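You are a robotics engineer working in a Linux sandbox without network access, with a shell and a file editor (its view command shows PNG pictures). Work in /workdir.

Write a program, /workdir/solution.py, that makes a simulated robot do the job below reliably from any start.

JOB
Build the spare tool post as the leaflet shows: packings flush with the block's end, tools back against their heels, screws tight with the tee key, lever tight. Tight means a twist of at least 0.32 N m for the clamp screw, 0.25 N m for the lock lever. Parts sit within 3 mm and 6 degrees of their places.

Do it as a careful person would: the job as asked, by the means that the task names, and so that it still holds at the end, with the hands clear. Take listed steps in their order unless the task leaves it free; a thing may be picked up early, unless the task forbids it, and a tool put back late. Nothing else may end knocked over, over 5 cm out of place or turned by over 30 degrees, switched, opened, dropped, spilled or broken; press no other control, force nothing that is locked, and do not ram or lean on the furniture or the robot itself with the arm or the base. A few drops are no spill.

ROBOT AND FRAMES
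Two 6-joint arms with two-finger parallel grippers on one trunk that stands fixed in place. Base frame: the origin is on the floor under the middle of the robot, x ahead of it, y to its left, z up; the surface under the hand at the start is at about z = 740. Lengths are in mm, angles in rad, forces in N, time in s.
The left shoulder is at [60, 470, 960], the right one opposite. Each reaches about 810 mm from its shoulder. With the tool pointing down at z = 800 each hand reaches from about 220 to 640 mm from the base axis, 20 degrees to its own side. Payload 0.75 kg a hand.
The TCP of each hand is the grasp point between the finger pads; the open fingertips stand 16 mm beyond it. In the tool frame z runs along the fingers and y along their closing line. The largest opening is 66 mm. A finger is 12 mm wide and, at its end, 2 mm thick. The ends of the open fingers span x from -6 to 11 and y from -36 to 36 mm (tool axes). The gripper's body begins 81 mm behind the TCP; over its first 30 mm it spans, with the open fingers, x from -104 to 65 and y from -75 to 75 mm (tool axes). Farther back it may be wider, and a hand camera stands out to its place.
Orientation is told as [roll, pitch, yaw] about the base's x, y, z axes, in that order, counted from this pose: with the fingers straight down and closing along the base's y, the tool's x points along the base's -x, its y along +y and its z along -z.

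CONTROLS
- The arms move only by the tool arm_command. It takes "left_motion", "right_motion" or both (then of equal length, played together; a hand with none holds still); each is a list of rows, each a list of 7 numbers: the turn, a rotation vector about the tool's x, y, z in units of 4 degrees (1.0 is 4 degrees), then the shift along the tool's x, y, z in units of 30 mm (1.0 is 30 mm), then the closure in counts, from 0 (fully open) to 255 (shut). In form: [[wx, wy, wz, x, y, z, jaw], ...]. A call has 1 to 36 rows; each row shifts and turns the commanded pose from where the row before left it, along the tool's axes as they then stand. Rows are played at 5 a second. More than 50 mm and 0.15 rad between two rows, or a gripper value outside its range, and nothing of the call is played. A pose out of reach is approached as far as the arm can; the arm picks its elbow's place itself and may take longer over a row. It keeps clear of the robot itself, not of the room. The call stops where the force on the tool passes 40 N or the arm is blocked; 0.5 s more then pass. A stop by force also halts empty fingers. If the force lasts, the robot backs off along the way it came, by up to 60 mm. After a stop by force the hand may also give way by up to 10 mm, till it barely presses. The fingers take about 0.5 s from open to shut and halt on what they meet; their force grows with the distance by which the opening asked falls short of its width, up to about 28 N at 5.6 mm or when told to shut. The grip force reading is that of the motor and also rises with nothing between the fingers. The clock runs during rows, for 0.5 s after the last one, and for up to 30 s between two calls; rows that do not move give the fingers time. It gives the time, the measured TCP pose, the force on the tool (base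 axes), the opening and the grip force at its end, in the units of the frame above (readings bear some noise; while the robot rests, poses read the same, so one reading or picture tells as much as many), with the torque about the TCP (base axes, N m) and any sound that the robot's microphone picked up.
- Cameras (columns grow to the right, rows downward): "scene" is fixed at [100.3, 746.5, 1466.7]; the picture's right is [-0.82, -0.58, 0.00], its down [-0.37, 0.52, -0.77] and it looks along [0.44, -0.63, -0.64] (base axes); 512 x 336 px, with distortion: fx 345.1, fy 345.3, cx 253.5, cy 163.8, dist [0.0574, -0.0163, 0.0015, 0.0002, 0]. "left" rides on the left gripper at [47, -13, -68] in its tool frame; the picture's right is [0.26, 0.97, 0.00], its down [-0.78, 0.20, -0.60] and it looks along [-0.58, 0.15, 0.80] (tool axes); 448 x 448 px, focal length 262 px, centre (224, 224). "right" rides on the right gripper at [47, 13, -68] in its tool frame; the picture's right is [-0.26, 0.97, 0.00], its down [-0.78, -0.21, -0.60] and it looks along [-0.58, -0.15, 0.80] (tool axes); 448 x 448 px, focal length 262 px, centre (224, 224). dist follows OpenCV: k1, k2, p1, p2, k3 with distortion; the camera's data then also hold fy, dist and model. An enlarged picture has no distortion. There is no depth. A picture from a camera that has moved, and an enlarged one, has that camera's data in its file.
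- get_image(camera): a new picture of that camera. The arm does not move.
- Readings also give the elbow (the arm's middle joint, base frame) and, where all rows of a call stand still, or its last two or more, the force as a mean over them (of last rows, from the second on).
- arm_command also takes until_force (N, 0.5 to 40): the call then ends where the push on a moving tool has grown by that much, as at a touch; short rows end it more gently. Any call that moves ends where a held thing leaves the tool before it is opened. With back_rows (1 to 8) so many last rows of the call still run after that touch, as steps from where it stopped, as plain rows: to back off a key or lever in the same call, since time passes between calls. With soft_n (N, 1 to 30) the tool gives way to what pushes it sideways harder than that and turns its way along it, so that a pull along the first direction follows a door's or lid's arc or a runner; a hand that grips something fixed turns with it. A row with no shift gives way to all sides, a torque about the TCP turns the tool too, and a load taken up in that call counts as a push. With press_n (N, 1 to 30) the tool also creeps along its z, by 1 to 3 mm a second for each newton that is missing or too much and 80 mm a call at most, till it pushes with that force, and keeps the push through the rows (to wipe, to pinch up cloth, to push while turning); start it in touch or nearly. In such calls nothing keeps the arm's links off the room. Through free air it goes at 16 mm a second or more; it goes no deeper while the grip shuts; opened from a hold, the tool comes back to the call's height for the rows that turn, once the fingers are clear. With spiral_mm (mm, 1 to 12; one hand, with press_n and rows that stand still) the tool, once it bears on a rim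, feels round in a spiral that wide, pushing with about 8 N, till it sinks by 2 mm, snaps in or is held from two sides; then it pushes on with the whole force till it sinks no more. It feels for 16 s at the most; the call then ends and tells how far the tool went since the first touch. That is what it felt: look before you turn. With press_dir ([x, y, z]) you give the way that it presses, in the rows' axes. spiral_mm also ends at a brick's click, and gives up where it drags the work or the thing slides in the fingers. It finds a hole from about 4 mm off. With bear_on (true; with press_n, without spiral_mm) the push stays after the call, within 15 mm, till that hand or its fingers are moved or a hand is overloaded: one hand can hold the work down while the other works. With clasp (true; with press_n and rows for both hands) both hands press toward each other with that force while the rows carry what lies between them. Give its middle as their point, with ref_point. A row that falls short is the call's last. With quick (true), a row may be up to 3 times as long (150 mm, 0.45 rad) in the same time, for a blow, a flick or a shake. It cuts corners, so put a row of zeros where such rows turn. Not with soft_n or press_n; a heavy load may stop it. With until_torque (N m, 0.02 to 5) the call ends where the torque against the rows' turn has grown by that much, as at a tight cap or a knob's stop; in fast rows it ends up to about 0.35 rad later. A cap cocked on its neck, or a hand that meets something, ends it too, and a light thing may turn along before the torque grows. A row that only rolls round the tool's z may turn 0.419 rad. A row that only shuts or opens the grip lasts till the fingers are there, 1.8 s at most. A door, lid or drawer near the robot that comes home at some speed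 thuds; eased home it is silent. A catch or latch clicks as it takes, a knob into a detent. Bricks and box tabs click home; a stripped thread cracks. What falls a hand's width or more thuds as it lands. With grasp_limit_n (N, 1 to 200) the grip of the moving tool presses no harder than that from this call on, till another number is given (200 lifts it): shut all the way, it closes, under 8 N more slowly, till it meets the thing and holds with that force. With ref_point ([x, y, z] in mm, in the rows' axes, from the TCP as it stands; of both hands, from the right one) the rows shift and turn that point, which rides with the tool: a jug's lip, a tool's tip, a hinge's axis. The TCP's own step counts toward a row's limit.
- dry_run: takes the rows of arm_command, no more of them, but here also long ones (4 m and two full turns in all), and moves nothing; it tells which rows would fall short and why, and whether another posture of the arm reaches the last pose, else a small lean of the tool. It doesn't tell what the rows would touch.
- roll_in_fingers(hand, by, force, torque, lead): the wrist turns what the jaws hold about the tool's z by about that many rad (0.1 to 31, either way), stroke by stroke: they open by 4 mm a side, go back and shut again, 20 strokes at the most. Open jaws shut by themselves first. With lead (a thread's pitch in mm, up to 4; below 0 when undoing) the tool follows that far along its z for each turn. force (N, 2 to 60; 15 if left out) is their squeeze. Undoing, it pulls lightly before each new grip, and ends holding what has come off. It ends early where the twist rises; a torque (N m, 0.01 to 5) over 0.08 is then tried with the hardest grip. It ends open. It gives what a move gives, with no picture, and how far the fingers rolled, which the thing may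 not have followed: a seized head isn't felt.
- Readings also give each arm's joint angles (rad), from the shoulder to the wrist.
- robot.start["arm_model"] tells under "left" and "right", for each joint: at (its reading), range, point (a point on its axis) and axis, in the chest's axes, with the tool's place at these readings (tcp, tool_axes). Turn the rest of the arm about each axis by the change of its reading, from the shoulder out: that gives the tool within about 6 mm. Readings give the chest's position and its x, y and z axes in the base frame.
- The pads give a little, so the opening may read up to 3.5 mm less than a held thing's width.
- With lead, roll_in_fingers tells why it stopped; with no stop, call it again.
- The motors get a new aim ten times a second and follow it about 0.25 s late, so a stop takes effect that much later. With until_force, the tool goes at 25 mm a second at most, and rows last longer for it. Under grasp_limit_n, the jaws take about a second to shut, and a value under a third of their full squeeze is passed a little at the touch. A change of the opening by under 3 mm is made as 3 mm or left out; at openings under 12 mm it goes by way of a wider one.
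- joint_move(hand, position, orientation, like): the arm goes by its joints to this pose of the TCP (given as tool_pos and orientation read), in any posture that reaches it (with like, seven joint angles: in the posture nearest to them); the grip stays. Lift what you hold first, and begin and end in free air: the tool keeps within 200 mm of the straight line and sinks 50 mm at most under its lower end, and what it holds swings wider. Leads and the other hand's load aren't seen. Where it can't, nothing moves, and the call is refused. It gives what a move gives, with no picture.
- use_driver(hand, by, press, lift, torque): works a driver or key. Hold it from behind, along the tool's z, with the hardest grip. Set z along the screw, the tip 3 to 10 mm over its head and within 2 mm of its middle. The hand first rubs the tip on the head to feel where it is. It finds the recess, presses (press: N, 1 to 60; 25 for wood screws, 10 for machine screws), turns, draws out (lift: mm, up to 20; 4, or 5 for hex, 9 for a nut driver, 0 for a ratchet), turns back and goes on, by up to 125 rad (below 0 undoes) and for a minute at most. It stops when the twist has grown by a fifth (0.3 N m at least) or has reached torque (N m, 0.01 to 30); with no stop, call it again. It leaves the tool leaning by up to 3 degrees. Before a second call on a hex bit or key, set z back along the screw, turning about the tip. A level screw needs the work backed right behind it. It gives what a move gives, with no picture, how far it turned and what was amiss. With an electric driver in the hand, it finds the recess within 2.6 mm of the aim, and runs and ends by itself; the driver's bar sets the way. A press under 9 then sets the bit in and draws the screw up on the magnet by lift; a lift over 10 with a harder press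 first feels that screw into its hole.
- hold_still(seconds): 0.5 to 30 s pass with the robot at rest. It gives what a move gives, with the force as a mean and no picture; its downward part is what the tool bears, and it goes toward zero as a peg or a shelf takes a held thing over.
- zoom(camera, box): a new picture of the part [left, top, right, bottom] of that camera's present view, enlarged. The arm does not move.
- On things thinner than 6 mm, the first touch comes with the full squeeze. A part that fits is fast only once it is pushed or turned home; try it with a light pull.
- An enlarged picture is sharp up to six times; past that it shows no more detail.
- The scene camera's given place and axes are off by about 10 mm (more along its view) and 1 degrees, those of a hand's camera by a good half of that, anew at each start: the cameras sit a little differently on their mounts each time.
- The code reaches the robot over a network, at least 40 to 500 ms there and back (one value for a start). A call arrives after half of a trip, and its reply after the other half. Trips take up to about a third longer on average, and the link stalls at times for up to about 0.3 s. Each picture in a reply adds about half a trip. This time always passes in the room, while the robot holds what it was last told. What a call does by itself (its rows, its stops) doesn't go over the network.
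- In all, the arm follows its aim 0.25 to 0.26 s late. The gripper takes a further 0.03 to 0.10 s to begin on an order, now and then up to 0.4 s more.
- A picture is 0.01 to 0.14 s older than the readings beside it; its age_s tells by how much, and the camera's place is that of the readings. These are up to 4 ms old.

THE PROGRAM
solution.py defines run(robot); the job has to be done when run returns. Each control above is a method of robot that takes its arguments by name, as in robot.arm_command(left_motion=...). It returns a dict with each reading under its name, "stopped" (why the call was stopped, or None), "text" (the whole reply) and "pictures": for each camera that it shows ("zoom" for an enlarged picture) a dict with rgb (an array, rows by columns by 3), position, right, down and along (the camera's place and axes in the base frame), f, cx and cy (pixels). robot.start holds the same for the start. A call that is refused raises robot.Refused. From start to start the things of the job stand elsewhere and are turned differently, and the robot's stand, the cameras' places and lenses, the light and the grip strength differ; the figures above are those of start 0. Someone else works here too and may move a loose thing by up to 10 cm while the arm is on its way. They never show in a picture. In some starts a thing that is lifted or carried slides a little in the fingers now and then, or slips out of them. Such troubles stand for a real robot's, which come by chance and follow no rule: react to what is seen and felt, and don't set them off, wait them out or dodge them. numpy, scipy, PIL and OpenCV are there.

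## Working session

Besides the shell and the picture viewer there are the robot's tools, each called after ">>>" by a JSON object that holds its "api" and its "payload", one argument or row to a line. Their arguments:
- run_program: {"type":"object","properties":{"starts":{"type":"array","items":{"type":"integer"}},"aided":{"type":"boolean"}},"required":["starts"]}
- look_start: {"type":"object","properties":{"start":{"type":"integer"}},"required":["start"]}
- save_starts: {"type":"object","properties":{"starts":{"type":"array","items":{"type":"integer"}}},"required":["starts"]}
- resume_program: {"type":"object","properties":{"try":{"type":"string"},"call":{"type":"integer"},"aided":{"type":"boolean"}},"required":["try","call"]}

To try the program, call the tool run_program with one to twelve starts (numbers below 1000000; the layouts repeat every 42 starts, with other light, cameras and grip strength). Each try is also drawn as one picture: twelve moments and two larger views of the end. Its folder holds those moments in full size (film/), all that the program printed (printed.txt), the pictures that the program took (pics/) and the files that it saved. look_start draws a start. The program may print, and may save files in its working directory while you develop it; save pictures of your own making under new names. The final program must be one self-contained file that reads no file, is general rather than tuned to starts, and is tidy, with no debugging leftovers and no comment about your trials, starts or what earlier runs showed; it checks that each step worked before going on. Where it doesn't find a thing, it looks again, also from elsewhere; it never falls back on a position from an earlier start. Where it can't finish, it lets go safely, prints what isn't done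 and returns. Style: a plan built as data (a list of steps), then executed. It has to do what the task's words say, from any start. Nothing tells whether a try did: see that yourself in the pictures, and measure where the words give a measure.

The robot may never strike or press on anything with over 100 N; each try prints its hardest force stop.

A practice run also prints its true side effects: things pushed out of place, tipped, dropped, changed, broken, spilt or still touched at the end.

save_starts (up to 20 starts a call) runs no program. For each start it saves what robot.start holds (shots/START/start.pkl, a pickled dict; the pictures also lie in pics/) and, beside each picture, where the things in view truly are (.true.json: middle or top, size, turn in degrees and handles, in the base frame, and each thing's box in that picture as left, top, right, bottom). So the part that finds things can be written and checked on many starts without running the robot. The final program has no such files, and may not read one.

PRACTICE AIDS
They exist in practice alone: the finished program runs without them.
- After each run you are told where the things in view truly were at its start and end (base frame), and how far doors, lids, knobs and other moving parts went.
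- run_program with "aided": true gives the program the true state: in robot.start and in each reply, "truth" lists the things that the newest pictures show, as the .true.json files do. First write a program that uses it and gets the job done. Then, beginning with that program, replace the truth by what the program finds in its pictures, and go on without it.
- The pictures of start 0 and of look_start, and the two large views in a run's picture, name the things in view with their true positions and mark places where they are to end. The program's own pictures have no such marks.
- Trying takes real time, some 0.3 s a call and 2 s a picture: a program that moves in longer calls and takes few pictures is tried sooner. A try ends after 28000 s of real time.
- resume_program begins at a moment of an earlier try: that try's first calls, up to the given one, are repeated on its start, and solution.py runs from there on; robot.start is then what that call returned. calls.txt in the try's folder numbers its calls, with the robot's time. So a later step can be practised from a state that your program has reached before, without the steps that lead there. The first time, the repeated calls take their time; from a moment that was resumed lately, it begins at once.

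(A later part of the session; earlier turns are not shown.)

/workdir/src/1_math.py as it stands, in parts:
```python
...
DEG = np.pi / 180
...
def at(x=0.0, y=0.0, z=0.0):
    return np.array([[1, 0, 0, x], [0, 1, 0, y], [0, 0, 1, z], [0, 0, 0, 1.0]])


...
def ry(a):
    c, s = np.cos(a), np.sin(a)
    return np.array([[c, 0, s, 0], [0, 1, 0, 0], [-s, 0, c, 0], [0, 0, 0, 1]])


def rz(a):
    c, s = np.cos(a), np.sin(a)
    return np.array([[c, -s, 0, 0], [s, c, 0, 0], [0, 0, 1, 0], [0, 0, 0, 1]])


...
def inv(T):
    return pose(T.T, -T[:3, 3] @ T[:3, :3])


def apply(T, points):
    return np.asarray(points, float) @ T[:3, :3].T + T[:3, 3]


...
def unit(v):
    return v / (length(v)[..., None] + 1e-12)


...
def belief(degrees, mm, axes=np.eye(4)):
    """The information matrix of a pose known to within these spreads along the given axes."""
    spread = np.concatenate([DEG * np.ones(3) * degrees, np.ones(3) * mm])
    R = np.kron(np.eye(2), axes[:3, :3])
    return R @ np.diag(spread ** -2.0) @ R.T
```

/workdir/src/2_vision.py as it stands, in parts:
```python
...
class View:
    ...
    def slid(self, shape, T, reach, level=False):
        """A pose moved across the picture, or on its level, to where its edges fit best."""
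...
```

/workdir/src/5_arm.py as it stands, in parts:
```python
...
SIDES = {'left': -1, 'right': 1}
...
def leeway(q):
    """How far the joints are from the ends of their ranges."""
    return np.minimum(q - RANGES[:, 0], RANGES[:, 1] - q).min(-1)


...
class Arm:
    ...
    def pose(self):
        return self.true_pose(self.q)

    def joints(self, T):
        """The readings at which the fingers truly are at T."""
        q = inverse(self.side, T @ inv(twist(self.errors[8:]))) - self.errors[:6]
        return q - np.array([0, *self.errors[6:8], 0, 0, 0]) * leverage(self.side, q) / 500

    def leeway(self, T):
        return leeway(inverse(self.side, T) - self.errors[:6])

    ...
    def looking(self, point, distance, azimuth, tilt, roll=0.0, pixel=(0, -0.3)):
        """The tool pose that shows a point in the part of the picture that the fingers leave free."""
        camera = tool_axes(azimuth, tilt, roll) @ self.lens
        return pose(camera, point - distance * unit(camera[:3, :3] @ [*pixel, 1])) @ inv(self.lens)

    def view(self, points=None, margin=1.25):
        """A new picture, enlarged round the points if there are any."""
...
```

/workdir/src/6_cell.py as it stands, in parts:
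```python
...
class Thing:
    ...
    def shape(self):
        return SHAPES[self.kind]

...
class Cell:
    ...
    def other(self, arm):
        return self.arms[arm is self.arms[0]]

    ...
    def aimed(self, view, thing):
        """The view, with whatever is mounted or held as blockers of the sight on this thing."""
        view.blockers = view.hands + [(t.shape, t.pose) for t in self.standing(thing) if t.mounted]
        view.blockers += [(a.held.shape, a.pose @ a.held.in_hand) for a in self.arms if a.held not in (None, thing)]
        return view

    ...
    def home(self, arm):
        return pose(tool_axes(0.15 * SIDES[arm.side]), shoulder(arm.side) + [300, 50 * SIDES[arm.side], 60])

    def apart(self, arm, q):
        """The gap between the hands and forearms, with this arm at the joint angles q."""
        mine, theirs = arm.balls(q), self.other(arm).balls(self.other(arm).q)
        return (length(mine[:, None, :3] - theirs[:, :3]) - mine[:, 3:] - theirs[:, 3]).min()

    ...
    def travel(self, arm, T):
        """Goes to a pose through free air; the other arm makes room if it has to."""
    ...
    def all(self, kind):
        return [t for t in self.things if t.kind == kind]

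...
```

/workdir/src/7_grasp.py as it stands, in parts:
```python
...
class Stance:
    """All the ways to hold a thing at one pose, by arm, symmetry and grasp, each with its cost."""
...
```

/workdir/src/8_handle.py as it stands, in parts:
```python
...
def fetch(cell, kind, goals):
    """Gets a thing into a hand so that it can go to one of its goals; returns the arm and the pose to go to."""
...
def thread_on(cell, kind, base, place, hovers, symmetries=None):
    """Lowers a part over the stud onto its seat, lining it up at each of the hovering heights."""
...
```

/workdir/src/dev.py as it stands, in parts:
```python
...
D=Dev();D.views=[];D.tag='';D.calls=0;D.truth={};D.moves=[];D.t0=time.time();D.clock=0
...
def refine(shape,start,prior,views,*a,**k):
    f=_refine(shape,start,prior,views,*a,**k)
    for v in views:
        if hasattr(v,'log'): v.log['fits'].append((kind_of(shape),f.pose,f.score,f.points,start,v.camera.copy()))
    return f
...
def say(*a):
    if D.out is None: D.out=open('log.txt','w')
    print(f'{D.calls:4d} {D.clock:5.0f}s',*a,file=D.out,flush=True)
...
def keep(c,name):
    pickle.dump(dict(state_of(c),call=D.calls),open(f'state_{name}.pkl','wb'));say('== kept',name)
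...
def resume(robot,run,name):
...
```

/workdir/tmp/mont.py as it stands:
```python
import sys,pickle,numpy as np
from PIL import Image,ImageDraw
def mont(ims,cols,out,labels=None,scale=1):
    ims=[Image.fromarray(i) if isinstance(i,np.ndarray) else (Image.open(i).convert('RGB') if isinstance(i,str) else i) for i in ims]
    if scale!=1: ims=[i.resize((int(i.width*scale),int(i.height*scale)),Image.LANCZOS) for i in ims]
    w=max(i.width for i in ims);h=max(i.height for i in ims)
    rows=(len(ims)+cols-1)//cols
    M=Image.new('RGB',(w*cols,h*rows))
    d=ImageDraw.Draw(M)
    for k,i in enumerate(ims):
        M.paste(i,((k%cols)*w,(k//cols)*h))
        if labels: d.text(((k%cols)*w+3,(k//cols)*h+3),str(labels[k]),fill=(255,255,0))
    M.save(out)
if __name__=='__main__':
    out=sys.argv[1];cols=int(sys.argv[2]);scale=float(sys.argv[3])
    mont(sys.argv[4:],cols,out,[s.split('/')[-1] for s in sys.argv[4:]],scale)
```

```bash
cd /workdir && cat src/7_grasp.py src/8_handle.py src/dev.py exp/x4.py exp/x1.py build.sh L
```

```text
# ---------------------------------------------------------------- grasps, and how to get a thing from here to there

def turns(n):
    return [rz(2 * np.pi * k / n) for k in range(n)]


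def flipped(poses, height):
    return poses + [T @ at(z=height) @ rx(np.pi) for T in poses]


SYMMETRIES = {'sleeve': flipped(turns(24), 48), 'ring': flipped(turns(1), 8), 'collar': flipped(turns(24), 28),
              'washer': flipped(turns(24), 5), 'screw': turns(36), 'key': turns(2), 'block': turns(2)}

# Where a kind of thing may be pinched: the pose of the pinch (closing along its y), its width, and its cost.
PINCHES = {
    'sleeve': [(at(z=34), 18, 0)],
    'ring': [(T @ at(z=z), 54, z - 5) for T in turns(24)[:12] for z in (5, 7)],
    'block': [(at(z=36), 56, 0.3), (rz(QUARTER) @ at(z=32), 52, 0)],
    'packing': [(at(-35, 0, z), 12, 0) for z in (7, 10)] + [(at(x, 0, z), 12, z - 3) for x in (0, 34) for z in (3, 4, 5)]
               + [(at(-35.5, 0, 12.5) @ rz(QUARTER), 7, 2)],
    'tool': [(at(x, 0, 7), 12, abs(x) / 60) for x in (-40, -36, 0, 30, 34)],
    'screw': [(at(z=26), 13, 0)],
    'collar': [(at(z=19), 24, 0)],
    'washer': [(at(z=z), 28, z - 2.5) for z in (2.5, 3.5, 4.5)],
    'lever': [(T @ at(z=z), 30, 0) for T in turns(24)[:12] for z in (10, 20)],
    'key': [(at(z=99), 14, 0)],
}
SPARE, WIDE, LOOK = 10.0, 42.0, 45.0


@functools.lru_cache(None)
def grasps(kind):
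    """Tool poses in the thing's frame, with their widths and costs."""
    skin, found = SHAPES[kind].skin[0], []
    for (pinch, width, cost), flip, k in itertools.product(PINCHES[kind], turns(2), range(48)):
        G = pinch @ flip @ ry(k * np.pi / 24) @ at(z=2) @ at(*-TIP)
        if G[2, 2] < 0.2 and all(gripper_shape(width + 2).distance(apply(inv(G @ at(z=-back)), skin[::2])).min() > 0
                                 for back in (0, 20)):
            found.append((G, width, cost))
    return [np.array(column) for column in zip(*found)]


def strain(arm, poses):
    """How awkward tool poses are for an arm; infinite where it cannot take them."""
    slack = arm.leeway(poses.reshape(-1, 4, 4)).reshape(poses.shape[:-2])
    return np.where((slack > 0.03) & (poses[..., 2, 2] < -0.3), (0.3 / (abs(slack) + 0.1)) ** 2, np.inf)


class Stance:
    """All the ways to hold a thing at one pose, by arm, symmetry and grasp, each with its cost."""

    def __init__(self, cell, thing, T, way=((0, 0, 45),), symmetries=None):
        self.cell, self.thing, self.way = cell, thing, way
        G, self.widths, costs = grasps(thing.kind)
        self.places = T @ np.array(symmetries or SYMMETRIES.get(thing.kind, turns(1)))
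        self.tools = self.places[:, None] @ G
        lowest = (self.tools[..., 2, :3] @ gripper_shape(20).corners.T).min(2) + self.tools[..., 2, 3]
        above = lowest - min(TABLE, apply(T, thing.shape.corners)[:, 2].min()) > 1.0
        self.costs = np.full((2, *above.shape), np.inf)
        for cost, arm in zip(self.costs, cell.arms):
            tools = self.tools[above]
            moved = [tools, tools @ at(z=-LOOK)] + [at(*offset) @ tools for offset in way]
            cost[above] = strain(arm, np.array(moved)).max(0) + (costs + 0 * above)[above] / 2
        self.checked = set()

    def check(self, a, g):
        """Charges the best way with this arm and grasp for its closeness to other things, if that is not done yet."""
        s = self.costs[a, :, g].argmin()
        if (a, s, g) in self.checked:
            return True
        self.checked.add((a, s, g))
        T, points = self.tools[s, g], self.cell.obstacles(self.thing)
        loose = min(OPEN, self.widths[g] + SPARE)
        poses = [(loose, T @ at(z=-back)) for back in (0, 15, 30)] + [(max(loose, WIDE), T @ at(z=-LOOK))]
        poses += [(self.widths[g], at(*np.multiply(k, offset)) @ T) for offset in self.way for k in (0.5, 1)]
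        free = min(room(gripper_shape(round(opening)), U, points, floor=False) for opening, U in poses)
        self.costs[a, s, g] += 6 / (free + 0.5) if free > 0.8 else np.inf
        return False

    def choice(self, a, g):
        return self.places[self.costs[a, :, g].argmin()]


def resting_places(cell, thing):
    """Stances at which a thing may be set down and taken anew."""
    corners = apply(LIES[thing.kind][0], thing.shape.corners)
    free = KDTree(cell.obstacles(thing)[:, :2]).query(cell.table[:, :2])[0] - length(corners[:, :2]).max()
    reach = np.array([length(cell.table - shoulder(side)) for side in SIDES])
    spots = {(cost + 5 * np.maximum(60 - free, 0) + 1000 * (free < 12)).argmin()
             for cost in (*abs(reach - 420), reach.max(0))}
    lies = [T for T in LIES[thing.kind] if lean(T) < 0.1 and apply(T, thing.shape.corners)[:, 2].min() < 0.1]
    lie = (lies or LIES[thing.kind])[0]
    return [Stance(cell, thing, at(*cell.table[k]) @ T @ lie)
            for k in spots for T in turns(1 if is_round(thing.kind) and lies else 12)]


def plan_transfer(cell, thing, goals):
    """The first leg of the cheapest way to one of the goals: arm, grasp, the pose to take and the stance to reach."""
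    start = Stance(cell, thing, thing.pose)
    for stops in ([], None):
        stances = goals + (resting_places(cell, thing) if stops is None else [])
        best = np.array([stance.costs.min(1) for stance in stances])
        while True:
            to_go = [np.where(np.arange(len(stances)) < len(goals), 0, np.inf)]
            for _ in range(2):
                holding = (best + to_go[-1][:, None, None]).min(0)
                to_go.append(np.where(to_go[0] == 0, 0, (best + holding).min((1, 2)) + 8))
            here, chain, total = start, [], None
            for remaining in to_go[::-1]:
                sums = here.costs.min(1) + best + remaining[:, None, None]
                k, a, g = np.unravel_index(sums.argmin(), sums.shape)
                total = sums[k, a, g] if total is None else total
                chain.append((here, stances[k], a, g))
                here = stances[k]
                if k < len(goals):
                    break
            if total > (12 if stops == [] else 1e6):
                break
            if all([stance.check(a, g) for *ends, a, g in chain for stance in ends]):
                _, end, a, g = chain[0]
                return cell.arms[a], g, start.choice(a, g), end
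            for _, stance, *_ in chain:
                best[stances.index(stance)] = stance.costs.min(1)
    raise Trouble(f'there is no way to take the {thing.kind} to its place')


# ---------------------------------------------------------------- taking, gauging and putting

def check_hold(arm):
    thing = arm.held
    if not -4.5 < arm.opening - arm.width < 3:
        arm.held = None
        raise Trouble(f'the {thing.kind} is not in the fingers')


def take(cell, arm, thing, T, g):
    """Picks up a thing that lies at T with its grasp g."""
    G, width = (column[g] for column in grasps(thing.kind)[:2])
    arm.set_jaw(max(WIDE, width + SPARE))
    cell.travel(arm, T @ G @ at(z=-LOOK))
    view = cell.aimed(cell.view(arm, apply(T, thing.shape.corners), 1.4), thing)
    start = view.slid(thing.shape, T, 4 * view.scale(T[:3, 3]), level=True)
    fit = refine(thing.shape, start, belief((0.7, 0.7, 3), (2, 2, 1)), [view], pivot=apply(start, thing.shape.middle))
    if fit.score < 0.3:
        raise Trouble(f'the {thing.kind} is not where it was')
    thing.pose = fit.pose
    arm.grip(width + SPARE)
    for back in (7, 0):
        arm.glide(thing.pose @ G @ at(z=-back), step=8)
        arm.settle(thing.pose @ G @ at(z=-back), sideways=1.2, height=1.0)
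    arm.grip(0)
    arm.held, arm.width, thing.in_hand, thing.mounted = thing, width, inv(G), False
    check_hold(arm)
    arm.glide(at(z=45) @ arm.pose, step=8, free=False)
    check_hold(arm)


def let_go(arm, back=LOOK):
    arm.held.pose, arm.held = arm.pose @ arm.held.in_hand, None
    T = arm.pose
    arm.grip(arm.width + SPARE)
    arm.glide(T @ at(z=-back), step=8, free=False)


def find_in_hand(arm, views):
    """Measures how the held thing sits between the fingers, where it may have turned or slid."""
    thing, best = arm.held, None
    check_hold(arm)
    for turn, slide in ((0, 0), (0, 5), (0.2, 0), (-0.2, 0), (0, 10), (0.4, 0), (-0.4, 0)):
        start = at(z=-slide) @ arm.pose @ about(TIP, ry(turn)) @ thing.in_hand
        prior = belief((2, 6, 2), (3, 1.5, 3), arm.pose)
        fit = refine(thing.shape, start, prior, views, (10, 7, 5, 3, 2, 1.3, 1), apply(arm.pose, TIP))
        best = fit if best is None or fit.score > best.score + 0.03 else best
        if best.score > 0.6:
            break
    if best.score < 0.25:
        raise Trouble(f'the {thing.kind} is not seen in the fingers')
    thing.pose, thing.in_hand = best.pose, inv(arm.pose) @ best.pose


def set_down(cell, arm, T):
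    thing = arm.held
    cell.travel(arm, at(z=30) @ T @ inv(thing.in_hand))
    find_in_hand(arm, [cell.aimed(cell.view(arm, apply(arm.pose @ thing.in_hand, thing.shape.corners), 1.5), thing)])
    for height in (6, -1):
        arm.glide(at(z=height) @ T @ inv(thing.in_hand), step=6, free=height > 0)
    let_go(arm)
    thing.pose = T


def fetch(cell, kind, goals):
    """Gets a thing into a hand so that it can go to one of its goals; returns the arm and the pose to go to."""
    thing = cell.locate(kind)
    for _ in range(4):
        arm, g, T, end = plan_transfer(cell, thing, stances := goals(thing))
        take(cell, arm, thing, T, g)
        if end in stances:
            return arm, end.choice(cell.arms.index(arm), g)
        set_down(cell, arm, end.choice(cell.arms.index(arm), g))
        if not cell.inspect(thing):
            break
    raise Trouble(f'the {kind} could not be taken the right way round')


def watch(cell, arm, points):
    """Brings the other hand's camera to where it sees these points, across this hand's line of sight."""
    other, centre, options = cell.other(arm), points.mean(0), []
    sight = unit((centre - (arm.pose @ arm.lens)[:3, 3])[:2])
    other.set_jaw(OPEN)
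    blockers = [(gripper_shape(round(arm.opening)), arm.pose)] + [(t.shape, t.pose) for t in cell.all('block') if t.mounted]
    poses = [other.looking(centre, distance, other.azimuth(centre) + swing * DEG, tilt * DEG, pixel=(0, -0.36))
             for distance, swing, tilt in itertools.product((230, 290), range(-75, 76, 15), (25, 40, 55))]
    for k, T in enumerate([other.pose] + poses):
        camera = T @ other.lens
        eye, (x, y, z) = camera[:3, 3], apply(inv(camera), centre)
        if other.leeway(T) > 0.03 and abs(x) < 0.3 * z and -0.55 * z < y < -0.2 * z and z < 300:
            hidden = np.any([shape.hides(apply(inv(U), eye), apply(inv(U), points)) for shape, U in blockers], 0).mean()
            ray = unit(centre - eye)
            cost = 3 * hidden + 1.5 * (unit(ray[:2]) @ sight) ** 2 + 2 * (ray[2] + 0.5) ** 2 + z / 500 - 0.3 * (k == 0)
            options.append((cost, k, T))
    for _, k, T in sorted(options):
        if k == 0:
            return
        if cell.apart(other, other.joints(T)) > 35 and room(gripper_shape(66), T, cell.obstacles()) > 20:
            way = cell.free_way(other, other.joints(T))
            if way and min(cell.apart(other, q) for q in way) > 15:
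                return other.follow(way)
    raise Trouble('the other hand finds no place to watch from')


def anchor(cell, views, base):
    """Corrects each view's camera so that the base is seen where it is known to be."""
    for view in views:
        prior = belief(0.3, 1.5)
        fit = refine(base.shape, base.pose, prior, [cell.aimed(view, base)], (8, 5, 3, 2, 1.3, 1), view.target)
        if fit.score > 0.3 and fit.points > 15:
            view.camera = base.pose @ inv(fit.pose) @ view.camera


def remeasure(cell, views, thing):
    """Fits a mounted thing anew; tells whether it was seen clearly."""
    fit = refine(thing.shape, thing.pose, belief((0.7, 0.7, 3), (2, 2, 1.5)), [cell.aimed(v, thing) for v in views],
                 (10, 7, 5, 3, 2, 1.3, 1), thing.middle)
    if fit.score > 0.3:
        thing.pose = fit.pose
    return fit.score > 0.3


def gauge(cell, arm, thing, base):
    """Measures a thing against its base with both cameras."""
    held = thing is arm.held
    points = apply(arm.pose @ thing.in_hand if held else thing.pose, thing.shape.corners)
    watch(cell, arm, points[::max(1, len(points) // 24)])
    points = np.concatenate([points, apply(cell.slide.pose, 36 * circle(8))])
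    views = [cell.view(a, points, 1.1) for a in cell.arms]
    for view in views:
        view.target = points.mean(0)
    anchor(cell, views, cell.slide)
    if base is not cell.slide and remeasure(cell, views, base):
        anchor(cell, views, base)
    if held:
        return find_in_hand(arm, [cell.aimed(view, thing) for view in views])
    if not remeasure(cell, views, thing):
        raise Trouble(f'the {thing.kind} is not seen in its place')


def bring(arm, T, tip=(0, 0, 0), **tolerances):
    """Moves the held thing to a pose through free air, taking most care of its point tip."""
    goal = T @ inv(arm.held.in_hand)
    if arm.leeway(goal) < -0.08:
        raise Trouble(f'the {arm.held.kind} sits too askew in the fingers')
    if length(gap(goal, arm.pose) * [50, 50, 50, 1, 1, 1]) > 5:
        arm.glide(goal, step=8)
    arm.settle(goal, apply(arm.held.in_hand, tip), **tolerances)


def thread_on(cell, kind, base, place, hovers, symmetries=None):
    """Lowers a part over the stud onto its seat, lining it up at each of the hovering heights."""
    seat = cell.slide.pose @ place
    arm, seat = fetch(cell, kind, lambda t: [Stance(cell, t, seat, [h * Z for h in hovers], symmetries)])
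    thing = arm.held
    cell.travel(arm, at(z=hovers[0] + 6) @ seat @ inv(thing.in_hand))
    for hover, below in zip(hovers, [*hovers[1:], 0]):
        for attempt in range(5):
            gauge(cell, arm, thing, cell.slide)
            if base is not cell.slide:
                seat[:2, 3] = base.pose[:2, 3]
            off = gap(at(z=hover) @ seat, thing.pose)
            bring(arm, at(z=hover) @ seat)
            say('   hover', kind, hover, off[:3] / DEG, off[3:], 'left', gap(at(z=hover) @ seat, arm.pose @ thing.in_hand)[3:])
            if length(off[3:5]) > 3 or length(off[:3]) > 3 * DEG:
                continue
            arm.glide(at(z=hover - 12) @ seat @ inv(thing.in_hand), step=3, free=False)
            say('   entry', gap(at(z=hover - 12) @ seat, arm.pose @ thing.in_hand)[3:], arm.reply[arm.side + '_contact_force'])
            if (arm.pose @ thing.in_hand)[2, 3] < seat[2, 3] + hover - 7:
                break
            bring(arm, at(z=hover + 2) @ seat)
        else:
            raise Trouble(f'the {kind} does not go on')
        arm.glide(at(z=below + 2 * (below > 0)) @ seat @ inv(thing.in_hand), step=6, free=False)
    gauge(cell, arm, thing, cell.slide)
    say('   seated', G(thing.pose, seat), arm.reply[arm.side + '_contact_force'])
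    let_go(arm)
    thing.mounted, thing.pose = True, seat
    gauge(cell, arm, thing, cell.slide)
    say('   released', G(thing.pose, seat))
    return thing

import pickle,time,sys,os,traceback
np.set_printoptions(precision=2,suppress=True,linewidth=200)
class Dev: pass
D=Dev();D.views=[];D.tag='';D.calls=0;D.truth={};D.moves=[];D.t0=time.time();D.clock=0
class Spy:
    Refused=None
    def __init__(s,r): s.r=r;s.start=r.start;s.Refused=r.Refused
    def __getattr__(s,n):
        f=getattr(s.r,n)
        def g(**k):
            D.calls+=1;r=f(**k);D.last=r;D.clock=r.get('clock',D.clock)
            if r.get('stopped'): say('   !!',n,r['stopped'])
            if 'sound' in r.get('text','').lower() or 'heard' in r.get('text','').lower(): say('   SOUND',[l for l in r['text'].split('\n') if 'sound' in l.lower() or 'heard' in l.lower()])
            return r
        return g
_view=Arm.view
def _v(self,*a,**k):
    v=_view(self,*a,**k);v.log=dict(png=cv2.imencode('.png',v.rgb)[1],f=v.f,c=v.centre+.5,camera=v.camera.copy(),tag=D.tag,call=D.calls,side=self.side,q=self.q.copy(),pose=self.pose,opening=self.opening,truth=D.last.get('truth'),fits=[],lens=self.lens.copy());D.views.append(v.log);return v
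Arm.view=_v
_refine=refine
def kind_of(sh): return next((k for k,v in SHAPES.items() if v is sh),None)
def refine(shape,start,prior,views,*a,**k):
    f=_refine(shape,start,prior,views,*a,**k)
    for v in views:
        if hasattr(v,'log'): v.log['fits'].append((kind_of(shape),f.pose,f.score,f.points,start,v.camera.copy()))
    return f
def P(T): return f"[{T[0,3]:.1f} {T[1,3]:.1f} {T[2,3]:.1f} | "+' '.join(f'{a:.1f}' for a in Rotation.from_matrix(T[:3,:3]).as_euler('xyz',degrees=True))+']'
def G(A,B): g=gap(A,B);return f"(rot {g[:3]/DEG} mm {g[3:]})"
D.out=None
def say(*a):
    if D.out is None: D.out=open('log.txt','w')
    print(f'{D.calls:4d} {D.clock:5.0f}s',*a,file=D.out,flush=True)
def dump():
    pickle.dump(D.views,open('log.pkl','wb'));pickle.dump(D.moves,open('moves.pkl','wb'));say('real',round(time.time()-D.t0),'cpu',round(time.process_time()))
def state_of(c):
    T=c.things;ix=lambda t:None if t is None else T.index(t)
    return dict(things=[dict(t.__dict__) for t in T],arms=[{**{k:v for k,v in a.__dict__.items() if k not in('robot','reply','held')},'held':ix(a.held)} for a in c.arms],extra={k:v for k,v in c.__dict__.items() if k not in('robot','arms','slide','things','sightings','watch')})
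def keep(c,name):
    pickle.dump(dict(state_of(c),call=D.calls),open(f'state_{name}.pkl','wb'));say('== kept',name)
def restore(robot,s):
    c=Cell.__new__(Cell);c.robot=robot;c.things=[Thing(**t) for t in s['things']];c.slide=c.things[0];c.sightings=[];c.arms=[];c.__dict__.update(s['extra'])
    for a in s['arms']:
        A=Arm.__new__(Arm);A.__dict__.update(a);A.robot=robot;A.held=None if a['held'] is None else c.things[a['held']];c.arms.append(A)
    D.calls=s['call'];return c
def run(robot):
    robot=Spy(robot)
    try: experiment(robot)
    except Exception: say(traceback.format_exc())
    dump()

_follow=Arm.follow
def _f(self,path,*a,**k):
    q0=self.q.copy();lead=self.lead.copy();band=self.band.copy()
    try: _follow(self,path,*a,**k)
    finally: D.moves.append(dict(side=self.side,tag=D.tag,call=D.calls,q0=q0,path=np.array(path),q=self.q.copy(),lead=lead,band=band,cmd=inverse(self.side,self.command),W=np.r_[self.reply[self.side+'_ft_torque'],self.reply[self.side+'_contact_force']]))
Arm.follow=_f

def traced(name,info=None):
    f=globals()[name]
    def g(*a,**k):
        old=D.tag;D.tag=name
        try: r=f(*a,**k)
        finally: D.tag=old
        if info: say(' ',name,info(r,*a))
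        return r
    globals()[name]=g
traced('take',lambda r,c,a,t,T,g:f"{t.kind} {a.side} moved {G(t.pose,T)} opening {a.opening} of {a.width} tilt {180-lean(a.pose)/DEG:.0f} score {D.views[-1]['fits'][-1][2]:.2f}")
traced('set_down',lambda r,c,a,T:P(T));traced('gauge',lambda r,c,a,t,b:[[(f[0],round(f[2],2),f[3]) for f in v['fits']] for v in D.views[-2:]])
_insp=Cell.inspect
def _i(s,t):
    old=D.tag;D.tag='inspect';p=t.pose;r=_insp(s,t);D.tag=old;say('  inspect',t.kind,r,P(t.pose),G(t.pose,p));return r
Cell.inspect=_i
def resume(robot,run,name):
    s=pickle.load(open(f'/workdir/runs/{run}/state_{name}.pkl','rb'))
    old='fitted' in s['things'][0]
    if old: s['things'][0]['mounted']=s['things'][0].pop('fitted')
    c=restore(robot,s)
    if old:
        c.things+=[Thing(k,T) for k,T in pickle.load(open(f'/workdir/tmp/found{run.split("start")[1]}.pkl','rb'))]
        c.table=c.slide.pose[:3,3]+np.array([(x,y,-53.6) for x in range(-200,300,12) for y in range(-590,550,12)])
    for a in c.arms: a.reply=robot.start
    return c
def experiment(robot):
    c=resume(robot,'017_start0','survey')
    sl=thread_on(c,'sleeve',c.slide,at(),[STUD_TOP+3]);keep(c,'sleeve')
    thread_on(c,'ring',sl,at(),[STUD_TOP+4,51]);keep(c,'ring')
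def experiment(robot):
    c=Cell(robot)
    for a in c.arms:
        D.tag='fingers';l=a.lens;c.find_fingers(a);say(a.side,G(a.lens,l),max(f[2] for f in D.views[-1]['fits']));c.travel(a,c.home(a))
    for a in c.arms:
        D.tag='calib';c.calibrate(a);say(a.side,P(c.slide.pose),len(c.sightings))
    for a in c.arms: say(a.side,a.errors/np.r_[[DEG]*11,1,1,1],a.lead*1000,a.band*1000)
    R=np.array([gap(a.true_pose(q)@T,c.slide.pose) for a,q,T,w in c.sightings]);say('resid',R.std(0)/np.r_[[DEG]*3,1,1,1])
    for a in c.arms:
        D.tag='survey';c.survey(a)
    keep(c,'survey')
#!/bin/bash
cd /workdir
if [ "$1" = final ]; then cat src/[0-9]_*.py > solution.py; else cat src/[0-9]_*.py src/dev.py "$@" > solution.py; fi
python -c "import ast;ast.parse(open('solution.py').read())" && wc -l solution.py
#!/bin/bash
d=$(ls -d /workdir/runs/* | tail -1); [ -n "$1" ] && d=$(ls -d /workdir/runs/$1* | tail -1); echo $d; sed 's/np.float64(\([-0-9.e]*\))/\1/g; s/  */ /g' $d/log.txt | cut -c1-${W:-260}
```

```bash
cd /workdir; cat tmp/g.py; cat tmp/pl.py; ls runs tmp exp pics start0/pics
```

```text
import sys,glob;sys.path.insert(0,'/workdir/tmp')
exec(''.join(open(f).read() for f in sorted(glob.glob('/workdir/src/[0-9]_*.py'))))
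import pickle
from mont import mont
np.set_printoptions(precision=2,suppress=True,linewidth=200)
def P(T): return f"[{T[0,3]:.1f} {T[1,3]:.1f} {T[2,3]:.1f} | "+' '.join(f'{a:.1f}' for a in Rotation.from_matrix(T[:3,:3]).as_euler('xyz',degrees=True))+']'
def load(run): return pickle.load(open(glob.glob(f'/workdir/runs/{run}/log.pkl')[0],'rb'))
def mk(l,cam=None):
    v=View(dict(rgb=cv2.imdecode(l['png'],1),f=l['f'],cx=l['c'][0],cy=l['c'][1]),l['camera'] if cam is None else cam,[(finger_shape(round(l['opening'])),l['pose'])]);v.log=l;return v
def draw(view,items,scale=1.5,gamma=.7,flip=True):
    im=cv2.resize((255*(view.rgb/255)**gamma).astype(np.uint8),None,fx=scale,fy=scale,interpolation=cv2.INTER_CUBIC)
    for k,(sh,T) in enumerate(items):
        for u in view.outline(sh,T,5)[1]: cv2.circle(im,tuple(np.round(((u+.5)*scale-.5)*8).astype(int)),7,[(0,255,255),(255,255,0),(255,0,255),(0,255,0)][k%4],-1,cv2.LINE_AA,3)
    return np.ascontiguousarray(im[::-1,::-1]) if flip else im
exec(open('/workdir/tmp/g.py').read())
exec(open('/workdir/src/dev.py').read().split('def restore')[1].join(['def restore','']).split('def run')[0].replace("D.calls=s['call'];",""))
import time
def cell_of(n):
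    s=pickle.load(open(f'/workdir/runs/017_start{n}/state_survey.pkl','rb'))
    for t in s['things']: t['mounted']=t.pop('fitted')
    c=restore(None,s);c.things+=[Thing(k,T) for k,T in pickle.load(open(f'/workdir/tmp/found{n}.pkl','rb'))]
    c.table=c.slide.pose[:3,3]+np.array([(x,y,-53.6) for x in range(-200,300,12) for y in range(-590,550,12)]);return c
if __name__=='__main__' and len(sys.argv)>1:
  for k in PINCHES: t=time.time();print(k,len(grasps(k)[0]),round(time.time()-t,1),end='; ')
  for n in map(int,sys.argv[1:]):
    c=cell_of(n);S=c.slide.pose;B=S@at(z=8);print('\nstart',n,P(S))
    up=lambda *z:[(0,0,h) for h in z]
    L=[('sleeve',S,up(101)),('ring',S,up(104,52)),('block',B,up(96,44)),('packing',B@at(-13,21.3,9.7),[(0,20,4)]),('packing',B@at(-15,0,0)@rz(np.pi)@at(-13,21.3,9.7),[(0,-20,4)]),('tool',B@at(3,21.3,14.7),[(3,20,2)]),('tool',B@rz(np.pi)@at(3,21.3,14.7),[(-3,-20,2)])]+[('screw',B@at(*h)@at(z=-3),up(8)) for h in SCREW_HOLES]+[('collar',S@at(z=50),up(51)),('washer',S@at(z=78),up(23)),('lever',S@at(z=90),up(12))]
    for kind,T,way in L:
        th=next(t for t in c.all(kind) if not t.mounted);line=[];t=time.time()
        for hop in range(4):
            g=Stance(c,th,T,way,turns(24) if kind=='lever' else None)
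            try: arm,i,p,end=plan_transfer(c,th,[g])
            except Trouble as e: line.append('FAIL');break
            a=c.arms.index(arm);U=end.choice(a,i)@grasps(kind)[0][i];V=p@grasps(kind)[0][i]
            line.append(f"{arm.side[0]} t{180-lean(V)/DEG:.0f}>{180-lean(U)/DEG:.0f} az{heading(U[:3,2])/DEG:.0f} c{end.costs[a,:,i].min():.1f}"+('' if end is g else f' via {end.choice(a,i)[:2,3].round()}'));th.pose=end.choice(a,i)
            if end is g: break
        th.pose=T;th.mounted=True
        if kind=='packing' and T[1,3]<S[1,3]: th.pose=at(15,0,0)@T
        if kind=='screw': th.pose=at(z=-12)@T
        print(f'  {kind} {time.time()-t:.1f}s',' | '.join(line),flush=True)
exp:
base.py
e1.py
e2.py
e3.py
e4.py
e5.py
vis.py
x1.py
x2.py
x3.py
x4.py

pics:

runs:
002_start0
003_start0
004_start0
005_start0
006_start0
007_start0
008_start0
009_start0
010_start0
011_start0
011_start1
011_start2
011_start3
012_start0
012_start1
012_start2
013_start0
013_start1
013_start2
013_start3
014_start0
015_start1
016_start1
017_start0
017_start1
017_start10
017_start11
017_start2
017_start3
017_start4
017_start5
017_start6
017_start7
017_start8
017_start9
018_start0

start0/pics:
000_left.json
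000_left.png
000_right.json
000_right.png
000_scene.json
000_scene.png

tmp:
ba1.py
cal.py
col.pkl
col.py
det.py
det2.py
f_arm.py
f_fing.py
f_fing2.py
f_fr.py
f_link.py
f_parts.py
f_slide.py
found0.pkl
found1.pkl
found10.pkl
found11.pkl
found2.pkl
found3.pkl
found4.pkl
found5.pkl
found6.pkl
found7.pkl
found8.pkl
found9.pkl
g.py
geo.py
h.py
kin.py
m.png
m1.png
m2.png
mont.py
o1
o2
pl.py
sl.py
slide.pkl
st.py
t.py
v1.py
v2.py
v3.py
v4.py
```

View /workdir/start0/pics/000_scene.png

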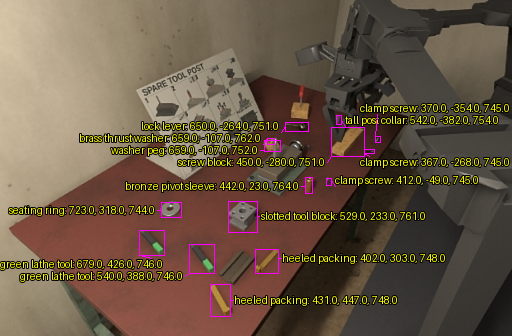

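```bash
cd /workdir && ls runs/018_start0 runs/018_start0/film; ls shots | head -30; cat shots/0/pics/000_scene.true.json | head -c 5000; ./L 018
```

```text
runs/018_start0:
calls.txt
film
film.png
log.pkl
log.txt
moves.pkl
pics
printed.txt
solution.py
state_ring.pkl
state_sleeve.pkl

runs/018_start0/film:
00_0s.png
01_21s.png
02_50s.png
03_73s.png
04_90s.png
05_117s.png
06_147s.png
07_175s.png
08_207s.png
09_246s.png
10_316s.png
11_368s.png
0
1
10
11
12
13
14
15
16
17
18
19
2
3
4
5
6
7
8
9
{"time_s": 0.0, "things": [{"name": "bronze pivot sleeve", "centre": [442.0, 23.0, 764.0], "size": [18.0, 18.0, 48.0], "yaw": 88.0, "tilt": 0, "foot_top_z": [740.0, 788.0], "box": [305, 177, 312, 193]}, {"name": "seating ring", "centre": [723.0, 318.0, 744.0], "size": [54.0, 54.0, 8.0], "yaw": 32.0, "tilt": 0, "foot_top_z": [740.0, 748.0], "box": [161, 202, 181, 217]}, {"name": "slotted tool block", "centre": [529.0, 233.0, 761.0], "size": [56.0, 52.0, 42.0], "yaw": 90.0, "tilt": 0, "foot_top_z": [740.0, 782.0], "box": [228, 201, 257, 232]}, {"name": "heeled packing", "centre": [431.0, 447.0, 748.0], "size": [12.0, 78.0, 17.0], "yaw": -113.0, "tilt": 0, "foot_top_z": [740.0, 757.0], "box": [210, 284, 230, 316]}, {"name": "green lathe tool", "centre": [679.0, 426.0, 746.0], "size": [12.0, 96.0, 12.0], "yaw": -100.0, "tilt": 0, "foot_top_z": [740.0, 752.0], "box": [139, 230, 164, 255]}, {"name": "heeled packing", "centre": [402.0, 303.0, 748.0], "size": [12.0, 78.0, 17.0], "yaw": 177.0, "tilt": 0, "foot_top_z": [740.0, 757.0], "box": [255, 249, 278, 273]}, {"name": "green lathe tool", "centre": [540.0, 388.0, 746.0], "size": [12.0, 96.0, 12.0], "yaw": -107.0, "tilt": 0, "foot_top_z": [740.0, 752.0], "box": [189, 244, 214, 273]}, {"name": "tall post collar", "centre": [542.0, -382.0, 754.0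], "size": [24.0, 24.0, 28.0], "yaw": 34.0, "tilt": 0, "foot_top_z": [740.0, 768.0], "box": [336, 115, 341, 124]}, {"name": "brass thrust washer", "centre": [659.0, -107.0, 762.0], "size": [28.0, 28.0, 5.0], "yaw": -126.0, "tilt": 0, "foot_top_z": [760.0, 765.0], "box": [267, 138, 274, 144]}, {"name": "clamp screw", "centre": [412.0, -49.0, 745.0], "size": [13.0, 13.0, 30.0], "yaw": -64.0, "tilt": 81, "foot_top_z": [737.0, 754.0], "box": [326, 178, 331, 185]}, {"name": "clamp screw", "centre": [546.0, -171.0, 745.0], "size": [13.0, 13.0, 30.0], "yaw": -115.0, "tilt": 81, "foot_top_z": [735.0, 755.0]}, {"name": "clamp screw", "centre": [367.0, -268.0, 745.0], "size": [13.0, 13.0, 30.0], "yaw": 87.0, "tilt": 81, "foot_top_z": [735.0, 755.0], "box": [364, 149, 374, 153]}, {"name": "clamp screw", "centre": [370.0, -354.0, 745.0], "size": [13.0, 13.0, 30.0], "yaw": 96.0, "tilt": 81, "foot_top_z": [737.0, 754.0], "box": [375, 136, 380, 142]}, {"name": "lock lever", "centre": [650.0, -264.0, 751.0], "size": [30.0, 83.0, 44.0], "yaw": -16.0, "tilt": 90, "foot_top_z": [730.0, 772.0], "box": [285, 122, 308, 131]}, {"name": "screw block", "centre": [450.0, -280.0, 751.0], "size": [170.0, 44.0, 22.0], "yaw": -90.0, "tilt": 0, "foot_top_z": [740.0, 762.0], "box": [331, 127, 364, 156]}, {"name": "washer peg", "centre": [659.0, -107.0, 752.0], "size": [44.0, 44.0, 24.0], "yaw": -126.0, "tilt": 0, "foot_top_z": [740.0, 764.0], "box": [264, 140, 280, 151]}]}/workdir/runs/018_start0
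 78 175s inspect sleeve True [437.5 23.8 739.8 | -0.3 -0.5 0.0] (rot [-0.17 -0.39 0.02] mm [ 0.24 -0.96 -0.12])
 87 197s take sleeve left moved (rot [-0.61 0.66 -0.15] mm [0.35 0.18 0.92]) opening 16.9 of 18 tilt 38 score 0.75
 91 207s gauge [[('slide', 0.66, 178), ('sleeve', 0.73, 244)], [('slide', 0.87, 75), ('sleeve', 0.73, 244)]]
 93 212s hover sleeve 99.7 [-0.21 -0.13 0.33] [ 0.5 1.85 -5.89] left [-0.41 0.05 0.46]
 94 214s entry [-0.33 0.55 -0.27] [-2.3, 2.3, -2.1]
 98 225s gauge [[('slide', 0.71, 156), ('sleeve', 0.6, 204)], [('slide', 0.76, 240), ('sleeve', 0.6, 204)]]
 98 225s seated (rot [ 2.15 -1.75 0.05] mm [1.53 0.82 1.48]) [1.0, 0.8, -0.6]
 102 230s gauge [[('slide', 0.67, 201), ('sleeve', 0.68, 282)], [('slide', 0.8, 225), ('sleeve', 0.68, 282)]]
 102 230s released (rot [-0.1 -0.13 0.01] mm [0.04 0.26 0.3 ])
 102 230s == kept sleeve
 107 246s inspect ring True [717.3 319.8 739.8 | 0.1 -0.6 -132.5] (rot [ -0.06 0.69 106.9 ] mm [-1.39 0.06 0.1 ])
 114 264s take ring left moved (rot [ 0.26 0.16 -0.06] mm [ 0.24 -0.26 0.41]) opening 53.2 of 54 tilt 37 score 0.81
 120 280s set_down [402.7 569.6 739.9 | 0.0 0.0 150.0]
 124 289s inspect ring True [403.0 568.0 739.3 | 0.1 1.2 44.3] (rot [ -1.39 -0.04 -105.74] mm [ 0.25 -1.65 -0.56])
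 131 308s take ring left moved (rot [ 0.38 0. -0.09] mm [-1.3 0.99 -0.37]) opening 53.4 of 54 tilt 44 score 0.85
 135 322s gauge [[('slide', 0.78, 192), ('ring', 0.7, 437)], [('slide', 0.72, 127), ('ring', 0.7, 437)]]
 140 333s hover ring 100.7 [-0.07 1.05 -0.27] [-1.45 -0.94 -9.35] left [-0.24 -0.2 0.16]
 141 335s entry [-1.1 -0.49 1.42] [0.6, 0.2, -2.1]
 145 340s gauge [[('slide', 0.76, 224), ('ring', 0.75, 462)], [('slide', 0.72, 282), ('ring', 0.75, 462)]]
 146 343s hover ring 51 [ 0.17 -0.62 0.2 ] [0.44 0.53 1.7 ] left [-0.17 0.04 0.82]
 147 346s entry [0.13 0.22 2.44] [1.4, -0.6, -2.2]
 151 351s gauge [[('slide', 0.74, 127), ('ring', 0.71, 394)], [('slide', 0.76, 138), ('ring', 0.71, 394)]]
 151 351s seated (rot [ 0.06 -0.22 0.33] mm [ 0.46 -0.09 1.37]) [-6.9, 3.7, -2.1]
 157 367s gauge [[('slide', 0.77, 164), ('ring', 0.63, 347)], [('slide', 0.73, 144), ('ring', 0.63, 347)]]
 157 367s released (rot [-0.71 -0.08 -0.22] mm [ 0.25 -0.57 -0.21])
 157 367s == kept ring
 157 367s real 270 cpu 9
```

```bash
cd /workdir && for r in 002 003 004 005; do echo $r; ls runs/${r}_start0 runs/${r}_start0/pics | tr '\n' ' ' | cut -c1-900; echo; done; cat tmp/mont.py; cat tmp/v3.py
```

```text
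002
runs/002_start0: calls.txt film film.png pics printed.txt solution.py  runs/002_start0/pics: 000_left.json 000_left.png 000_right.json 000_right.png 000_scene.json 000_scene.png 001_zoom.json 001_zoom.png 002_zoom.json 002_zoom.png 003_zoom.json 003_zoom.png 004_zoom.json 004_zoom.png 005_zoom.json 005_zoom.png 006_zoom.json 006_zoom.png 007_zoom.json 007_zoom.png 

003
runs/003_start0: calls.txt film film.png pics printed.txt solution.py  runs/003_start0/pics: 000_left.json 000_left.png 000_right.json 000_right.png 000_scene.json 000_scene.png 

004
runs/004_start0: calls.txt film film.png pics printed.txt solution.py  runs/004_start0/pics: 000_left.json 000_left.png 000_right.json 000_right.png 000_scene.json 000_scene.png 003_right.json 003_right.png 006_right.json 006_right.png 

005
runs/005_start0: calls.txt film film.png pics printed.txt solution.py  runs/005_start0/pics: 000_left.json 000_left.png 000_right.json 000_right.png 000_scene.json 000_scene.png 003_right.json 003_right.png 004_zoom.json 004_zoom.png 005_zoom.json 005_zoom.png 006_zoom.json 006_zoom.png 008_zoom.json 008_zoom.png 009_zoom.json 009_zoom.png 010_zoom.json 010_zoom.png 011_zoom.json 011_zoom.png 012_zoom.json 012_zoom.png 013_zoom.json 013_zoom.png 014_zoom.json 014_zoom.png 015_zoom.json 015_zoom.png 016_zoom.json 016_zoom.png 

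import sys,pickle,numpy as np
from PIL import Image,ImageDraw
def mont(ims,cols,out,labels=None,scale=1):
    ims=[Image.fromarray(i) if isinstance(i,np.ndarray) else (Image.open(i).convert('RGB') if isinstance(i,str) else i) for i in ims]
    if scale!=1: ims=[i.resize((int(i.width*scale),int(i.height*scale)),Image.LANCZOS) for i in ims]
    w=max(i.width for i in ims);h=max(i.height for i in ims)
    rows=(len(ims)+cols-1)//cols
    M=Image.new('RGB',(w*cols,h*rows))
    d=ImageDraw.Draw(M)
    for k,i in enumerate(ims):
        M.paste(i,((k%cols)*w,(k//cols)*h))
        if labels: d.text(((k%cols)*w+3,(k//cols)*h+3),str(labels[k]),fill=(255,255,0))
    M.save(out)
if __name__=='__main__':
    out=sys.argv[1];cols=int(sys.argv[2]);scale=float(sys.argv[3])
    mont(sys.argv[4:],cols,out,[s.split('/')[-1] for s in sys.argv[4:]],scale)
exec(open('/workdir/tmp/col.py').read().split("if __name__")[0])
ims=[]
def crop(v,c,r,items,size=300):
    u=v.pixels(c);h=r*v.f/length(c-v.camera[:3,3]);s=size/(2*h)
    M=np.array([[s,0,size/2-s*u[0]],[0,s,size/2-s*u[1]]]);im=cv2.warpAffine((255*(v.rgb/255)**.7).astype(np.uint8),M,(size,size),flags=cv2.INTER_CUBIC)
    for k,(sh,T) in enumerate(items):
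        for p in v.outline(sh,T,2)[1]: cv2.circle(im,tuple(np.round((M@[*p,1])*8).astype(int)),6,[(0,255,255),(255,255,0),(255,0,255)][k%3],-1,cv2.LINE_AA,3)
    return np.ascontiguousarray(im[::-1,::-1])
if __name__=='__main__' and len(sys.argv)==1:
  for n in (0,2,5):
    run=f'017_start{n}';Tr=truths(run);V=[mk(l) for l in load(run) if l['tag']=='survey']
    for kind,r in (('key block',75),('peg',40),('screw',25),('lever',55),('leaflet',330)):
        t=next((t for t in Tr if t['kind']==kind),None)
        if t is None: continue
        c=np.array(t['centre']);v=max([v for v in V if v.sees(c[None])[0]],key=lambda v:v.sees(c+r*.5*circle(12)).mean()**3/length(c-v.camera[:3,3]))
        T=at(*c[:2],740)@rz(t['yaw']*DEG+(np.pi/2 if kind=='leaflet' else 0))
        ims.append(crop(v,c,r,[(SHAPES[kind],T)] if kind in('key block','peg','leaflet') else []))
  mont(ims,5,'tmp/m.png')
```

```bash
cd /workdir && python tmp/mont.py tmp/m.png 4 0.6 runs/005_start0/pics/00[3-9]_*.png runs/005_start0/pics/01[0-6]_zoom.png; python -c "
from PIL import Image; print(Image.open('/workdir/tmp/m.png').size)"
```

```text
(1072, 1072)
```

View /workdir/tmp/m.png

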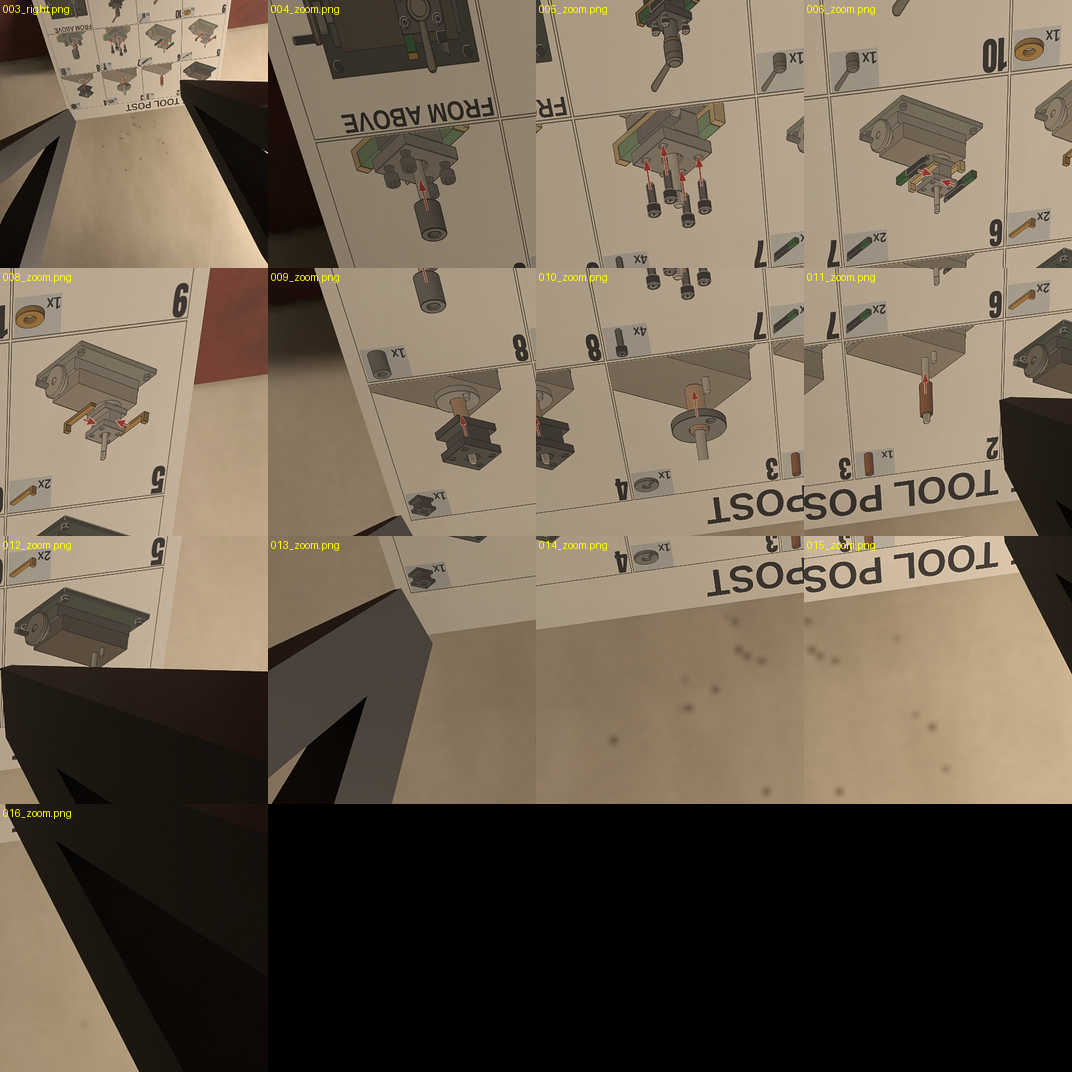

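```bash
cd /workdir && cat > exp/x5.py <<'E'
def experiment(robot):
    c=resume(robot,'018_start0','ring')
    seat=c.slide.pose@at(z=8);hov=[96,44]
    arm,seat=fetch(c,'block',lambda t:[Stance(c,t,seat,[h*Z for h in hov])])
    th=arm.held;o=c.other(arm);s=SIDES[arm.side]
    c.travel(o,c.home(o))
    keep(c,'held')
    best=[]
    for yaw in range(0,360,15):
      for tl in (40,55,70):
        B=at(380,-60*s,1080)@rz(s*70*DEG)@ry(-tl*DEG)@rz(yaw*DEG)
        best.append((arm.leeway(B@inv(th.in_hand))+tl/500,yaw,tl,B))
    l,yaw,tl,B=max(best,key=lambda b:b[0]);say(l,yaw,tl)
    c.travel(arm,B@inv(th.in_hand))
    opts=[]
    for az in range(-120,121,10):
      for t in range(40,140,10):
        T=o.looking(B[:3,3],200,az*DEG,t*DEG)
        ray=unit(B[:3,3]-(T@o.lens)[:3,3])
        if o.leeway(T)>0.05 and c.apart(o,o.joints(T))>20 and T[2,3]>900: opts.append((ray@B[:3,2],az,t,T))
    q,az,t,T=max(opts,key=lambda b:b[0]);say(q,az,t)
    c.travel(o,T);D.tag='under'
    v=c.view(o,apply(B,th.shape.corners),1.2)
    refine(th.shape,v.slid(th.shape,arm.pose@th.in_hand,40),belief(3,5),[c.aimed(v,th)])
    c.travel(o,c.home(o))
    globals()['fetch']=lambda *a:(arm,seat)
    thread_on(c,'block',c.all('sleeve')[0],at(z=8),hov);keep(c,'block')
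E
./build.sh exp/x5.py
```

```text
1526 solution.py
```

>>> {"api": "resume_program", "payload": {
  "try": "018_start0",
  "call": 157,
  "aided": true
}}

```text
start 0: the program ran to its end; ended at 368 s after 0 calls; force stops 0; side effects: none; picture: runs/019_start0/film.png
truly, at the start (base frame, mm): bronze pivot sleeve middle [442.0, 23.0, 764.0], turned 88.0 degrees; seating ring middle [723.0, 318.0, 744.0], turned 32.0 degrees; slotted tool block middle [529.0, 233.0, 761.0], turned 90.0 degrees; heeled packing middle [431.0, 447.0, 748.0], turned -113.0 degrees; green lathe tool middle [679.0, 426.0, 746.0], turned -100.0 degrees; heeled packing middle [402.0, 303.0, 748.0], turned 177.0 degrees; green lathe tool middle [540.0, 388.0, 746.0], turned -107.0 degrees; tall post collar middle [542.0, -382.0, 754.0], turned 34.0 degrees; brass thrust washer middle [659.0, -107.0, 762.0], turned -126.0 degrees; clamp screw middle [412.0, -49.0, 745.0], turned -64.0 degrees; clamp screw middle [546.0, -171.0, 745.0], turned -115.0 degrees; clamp screw middle [367.0, -268.0, 745.0], turned 87.0 degrees; clamp screw middle [370.0, -354.0, 745.0], turned 96.0 degrees; lock lever middle [650.0, -264.0, 751.0], turned -16.0 degrees; screw block middle [450.0, -280.0, 751.0], turned -90.0 degrees; washer peg middle [659.0, -107.0, 752.0], turned -126.0 degrees
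truly, at the end (base frame, mm): bronze pivot sleeve middle [560.0, 30.0, 818.0], turned 119.0 degrees; seating ring middle [560.0, 30.0, 798.0], turned -90.0 degrees; slotted tool block middle [529.0, 233.0, 761.0], turned 90.0 degrees; heeled packing middle [431.0, 447.0, 748.0], turned -113.0 degrees; green lathe tool middle [679.0, 426.0, 746.0], turned -100.0 degrees; heeled packing middle [402.0, 303.0, 748.0], turned 177.0 degrees; green lathe tool middle [540.0, 388.0, 746.0], turned -107.0 degrees; clamp screw middle [546.0, -171.0, 745.0], turned -115.0 degrees; lock lever middle [650.0, -264.0, 751.0], turned -16.0 degrees; packing rest middle [450.0, 360.0, 747.0], turned -90.0 degrees; tool post leaflet middle [870.0, -11.0, 873.0], turned -92.0 degrees; screw block middle [450.0, -280.0, 751.0], turned -90.0 degrees
```

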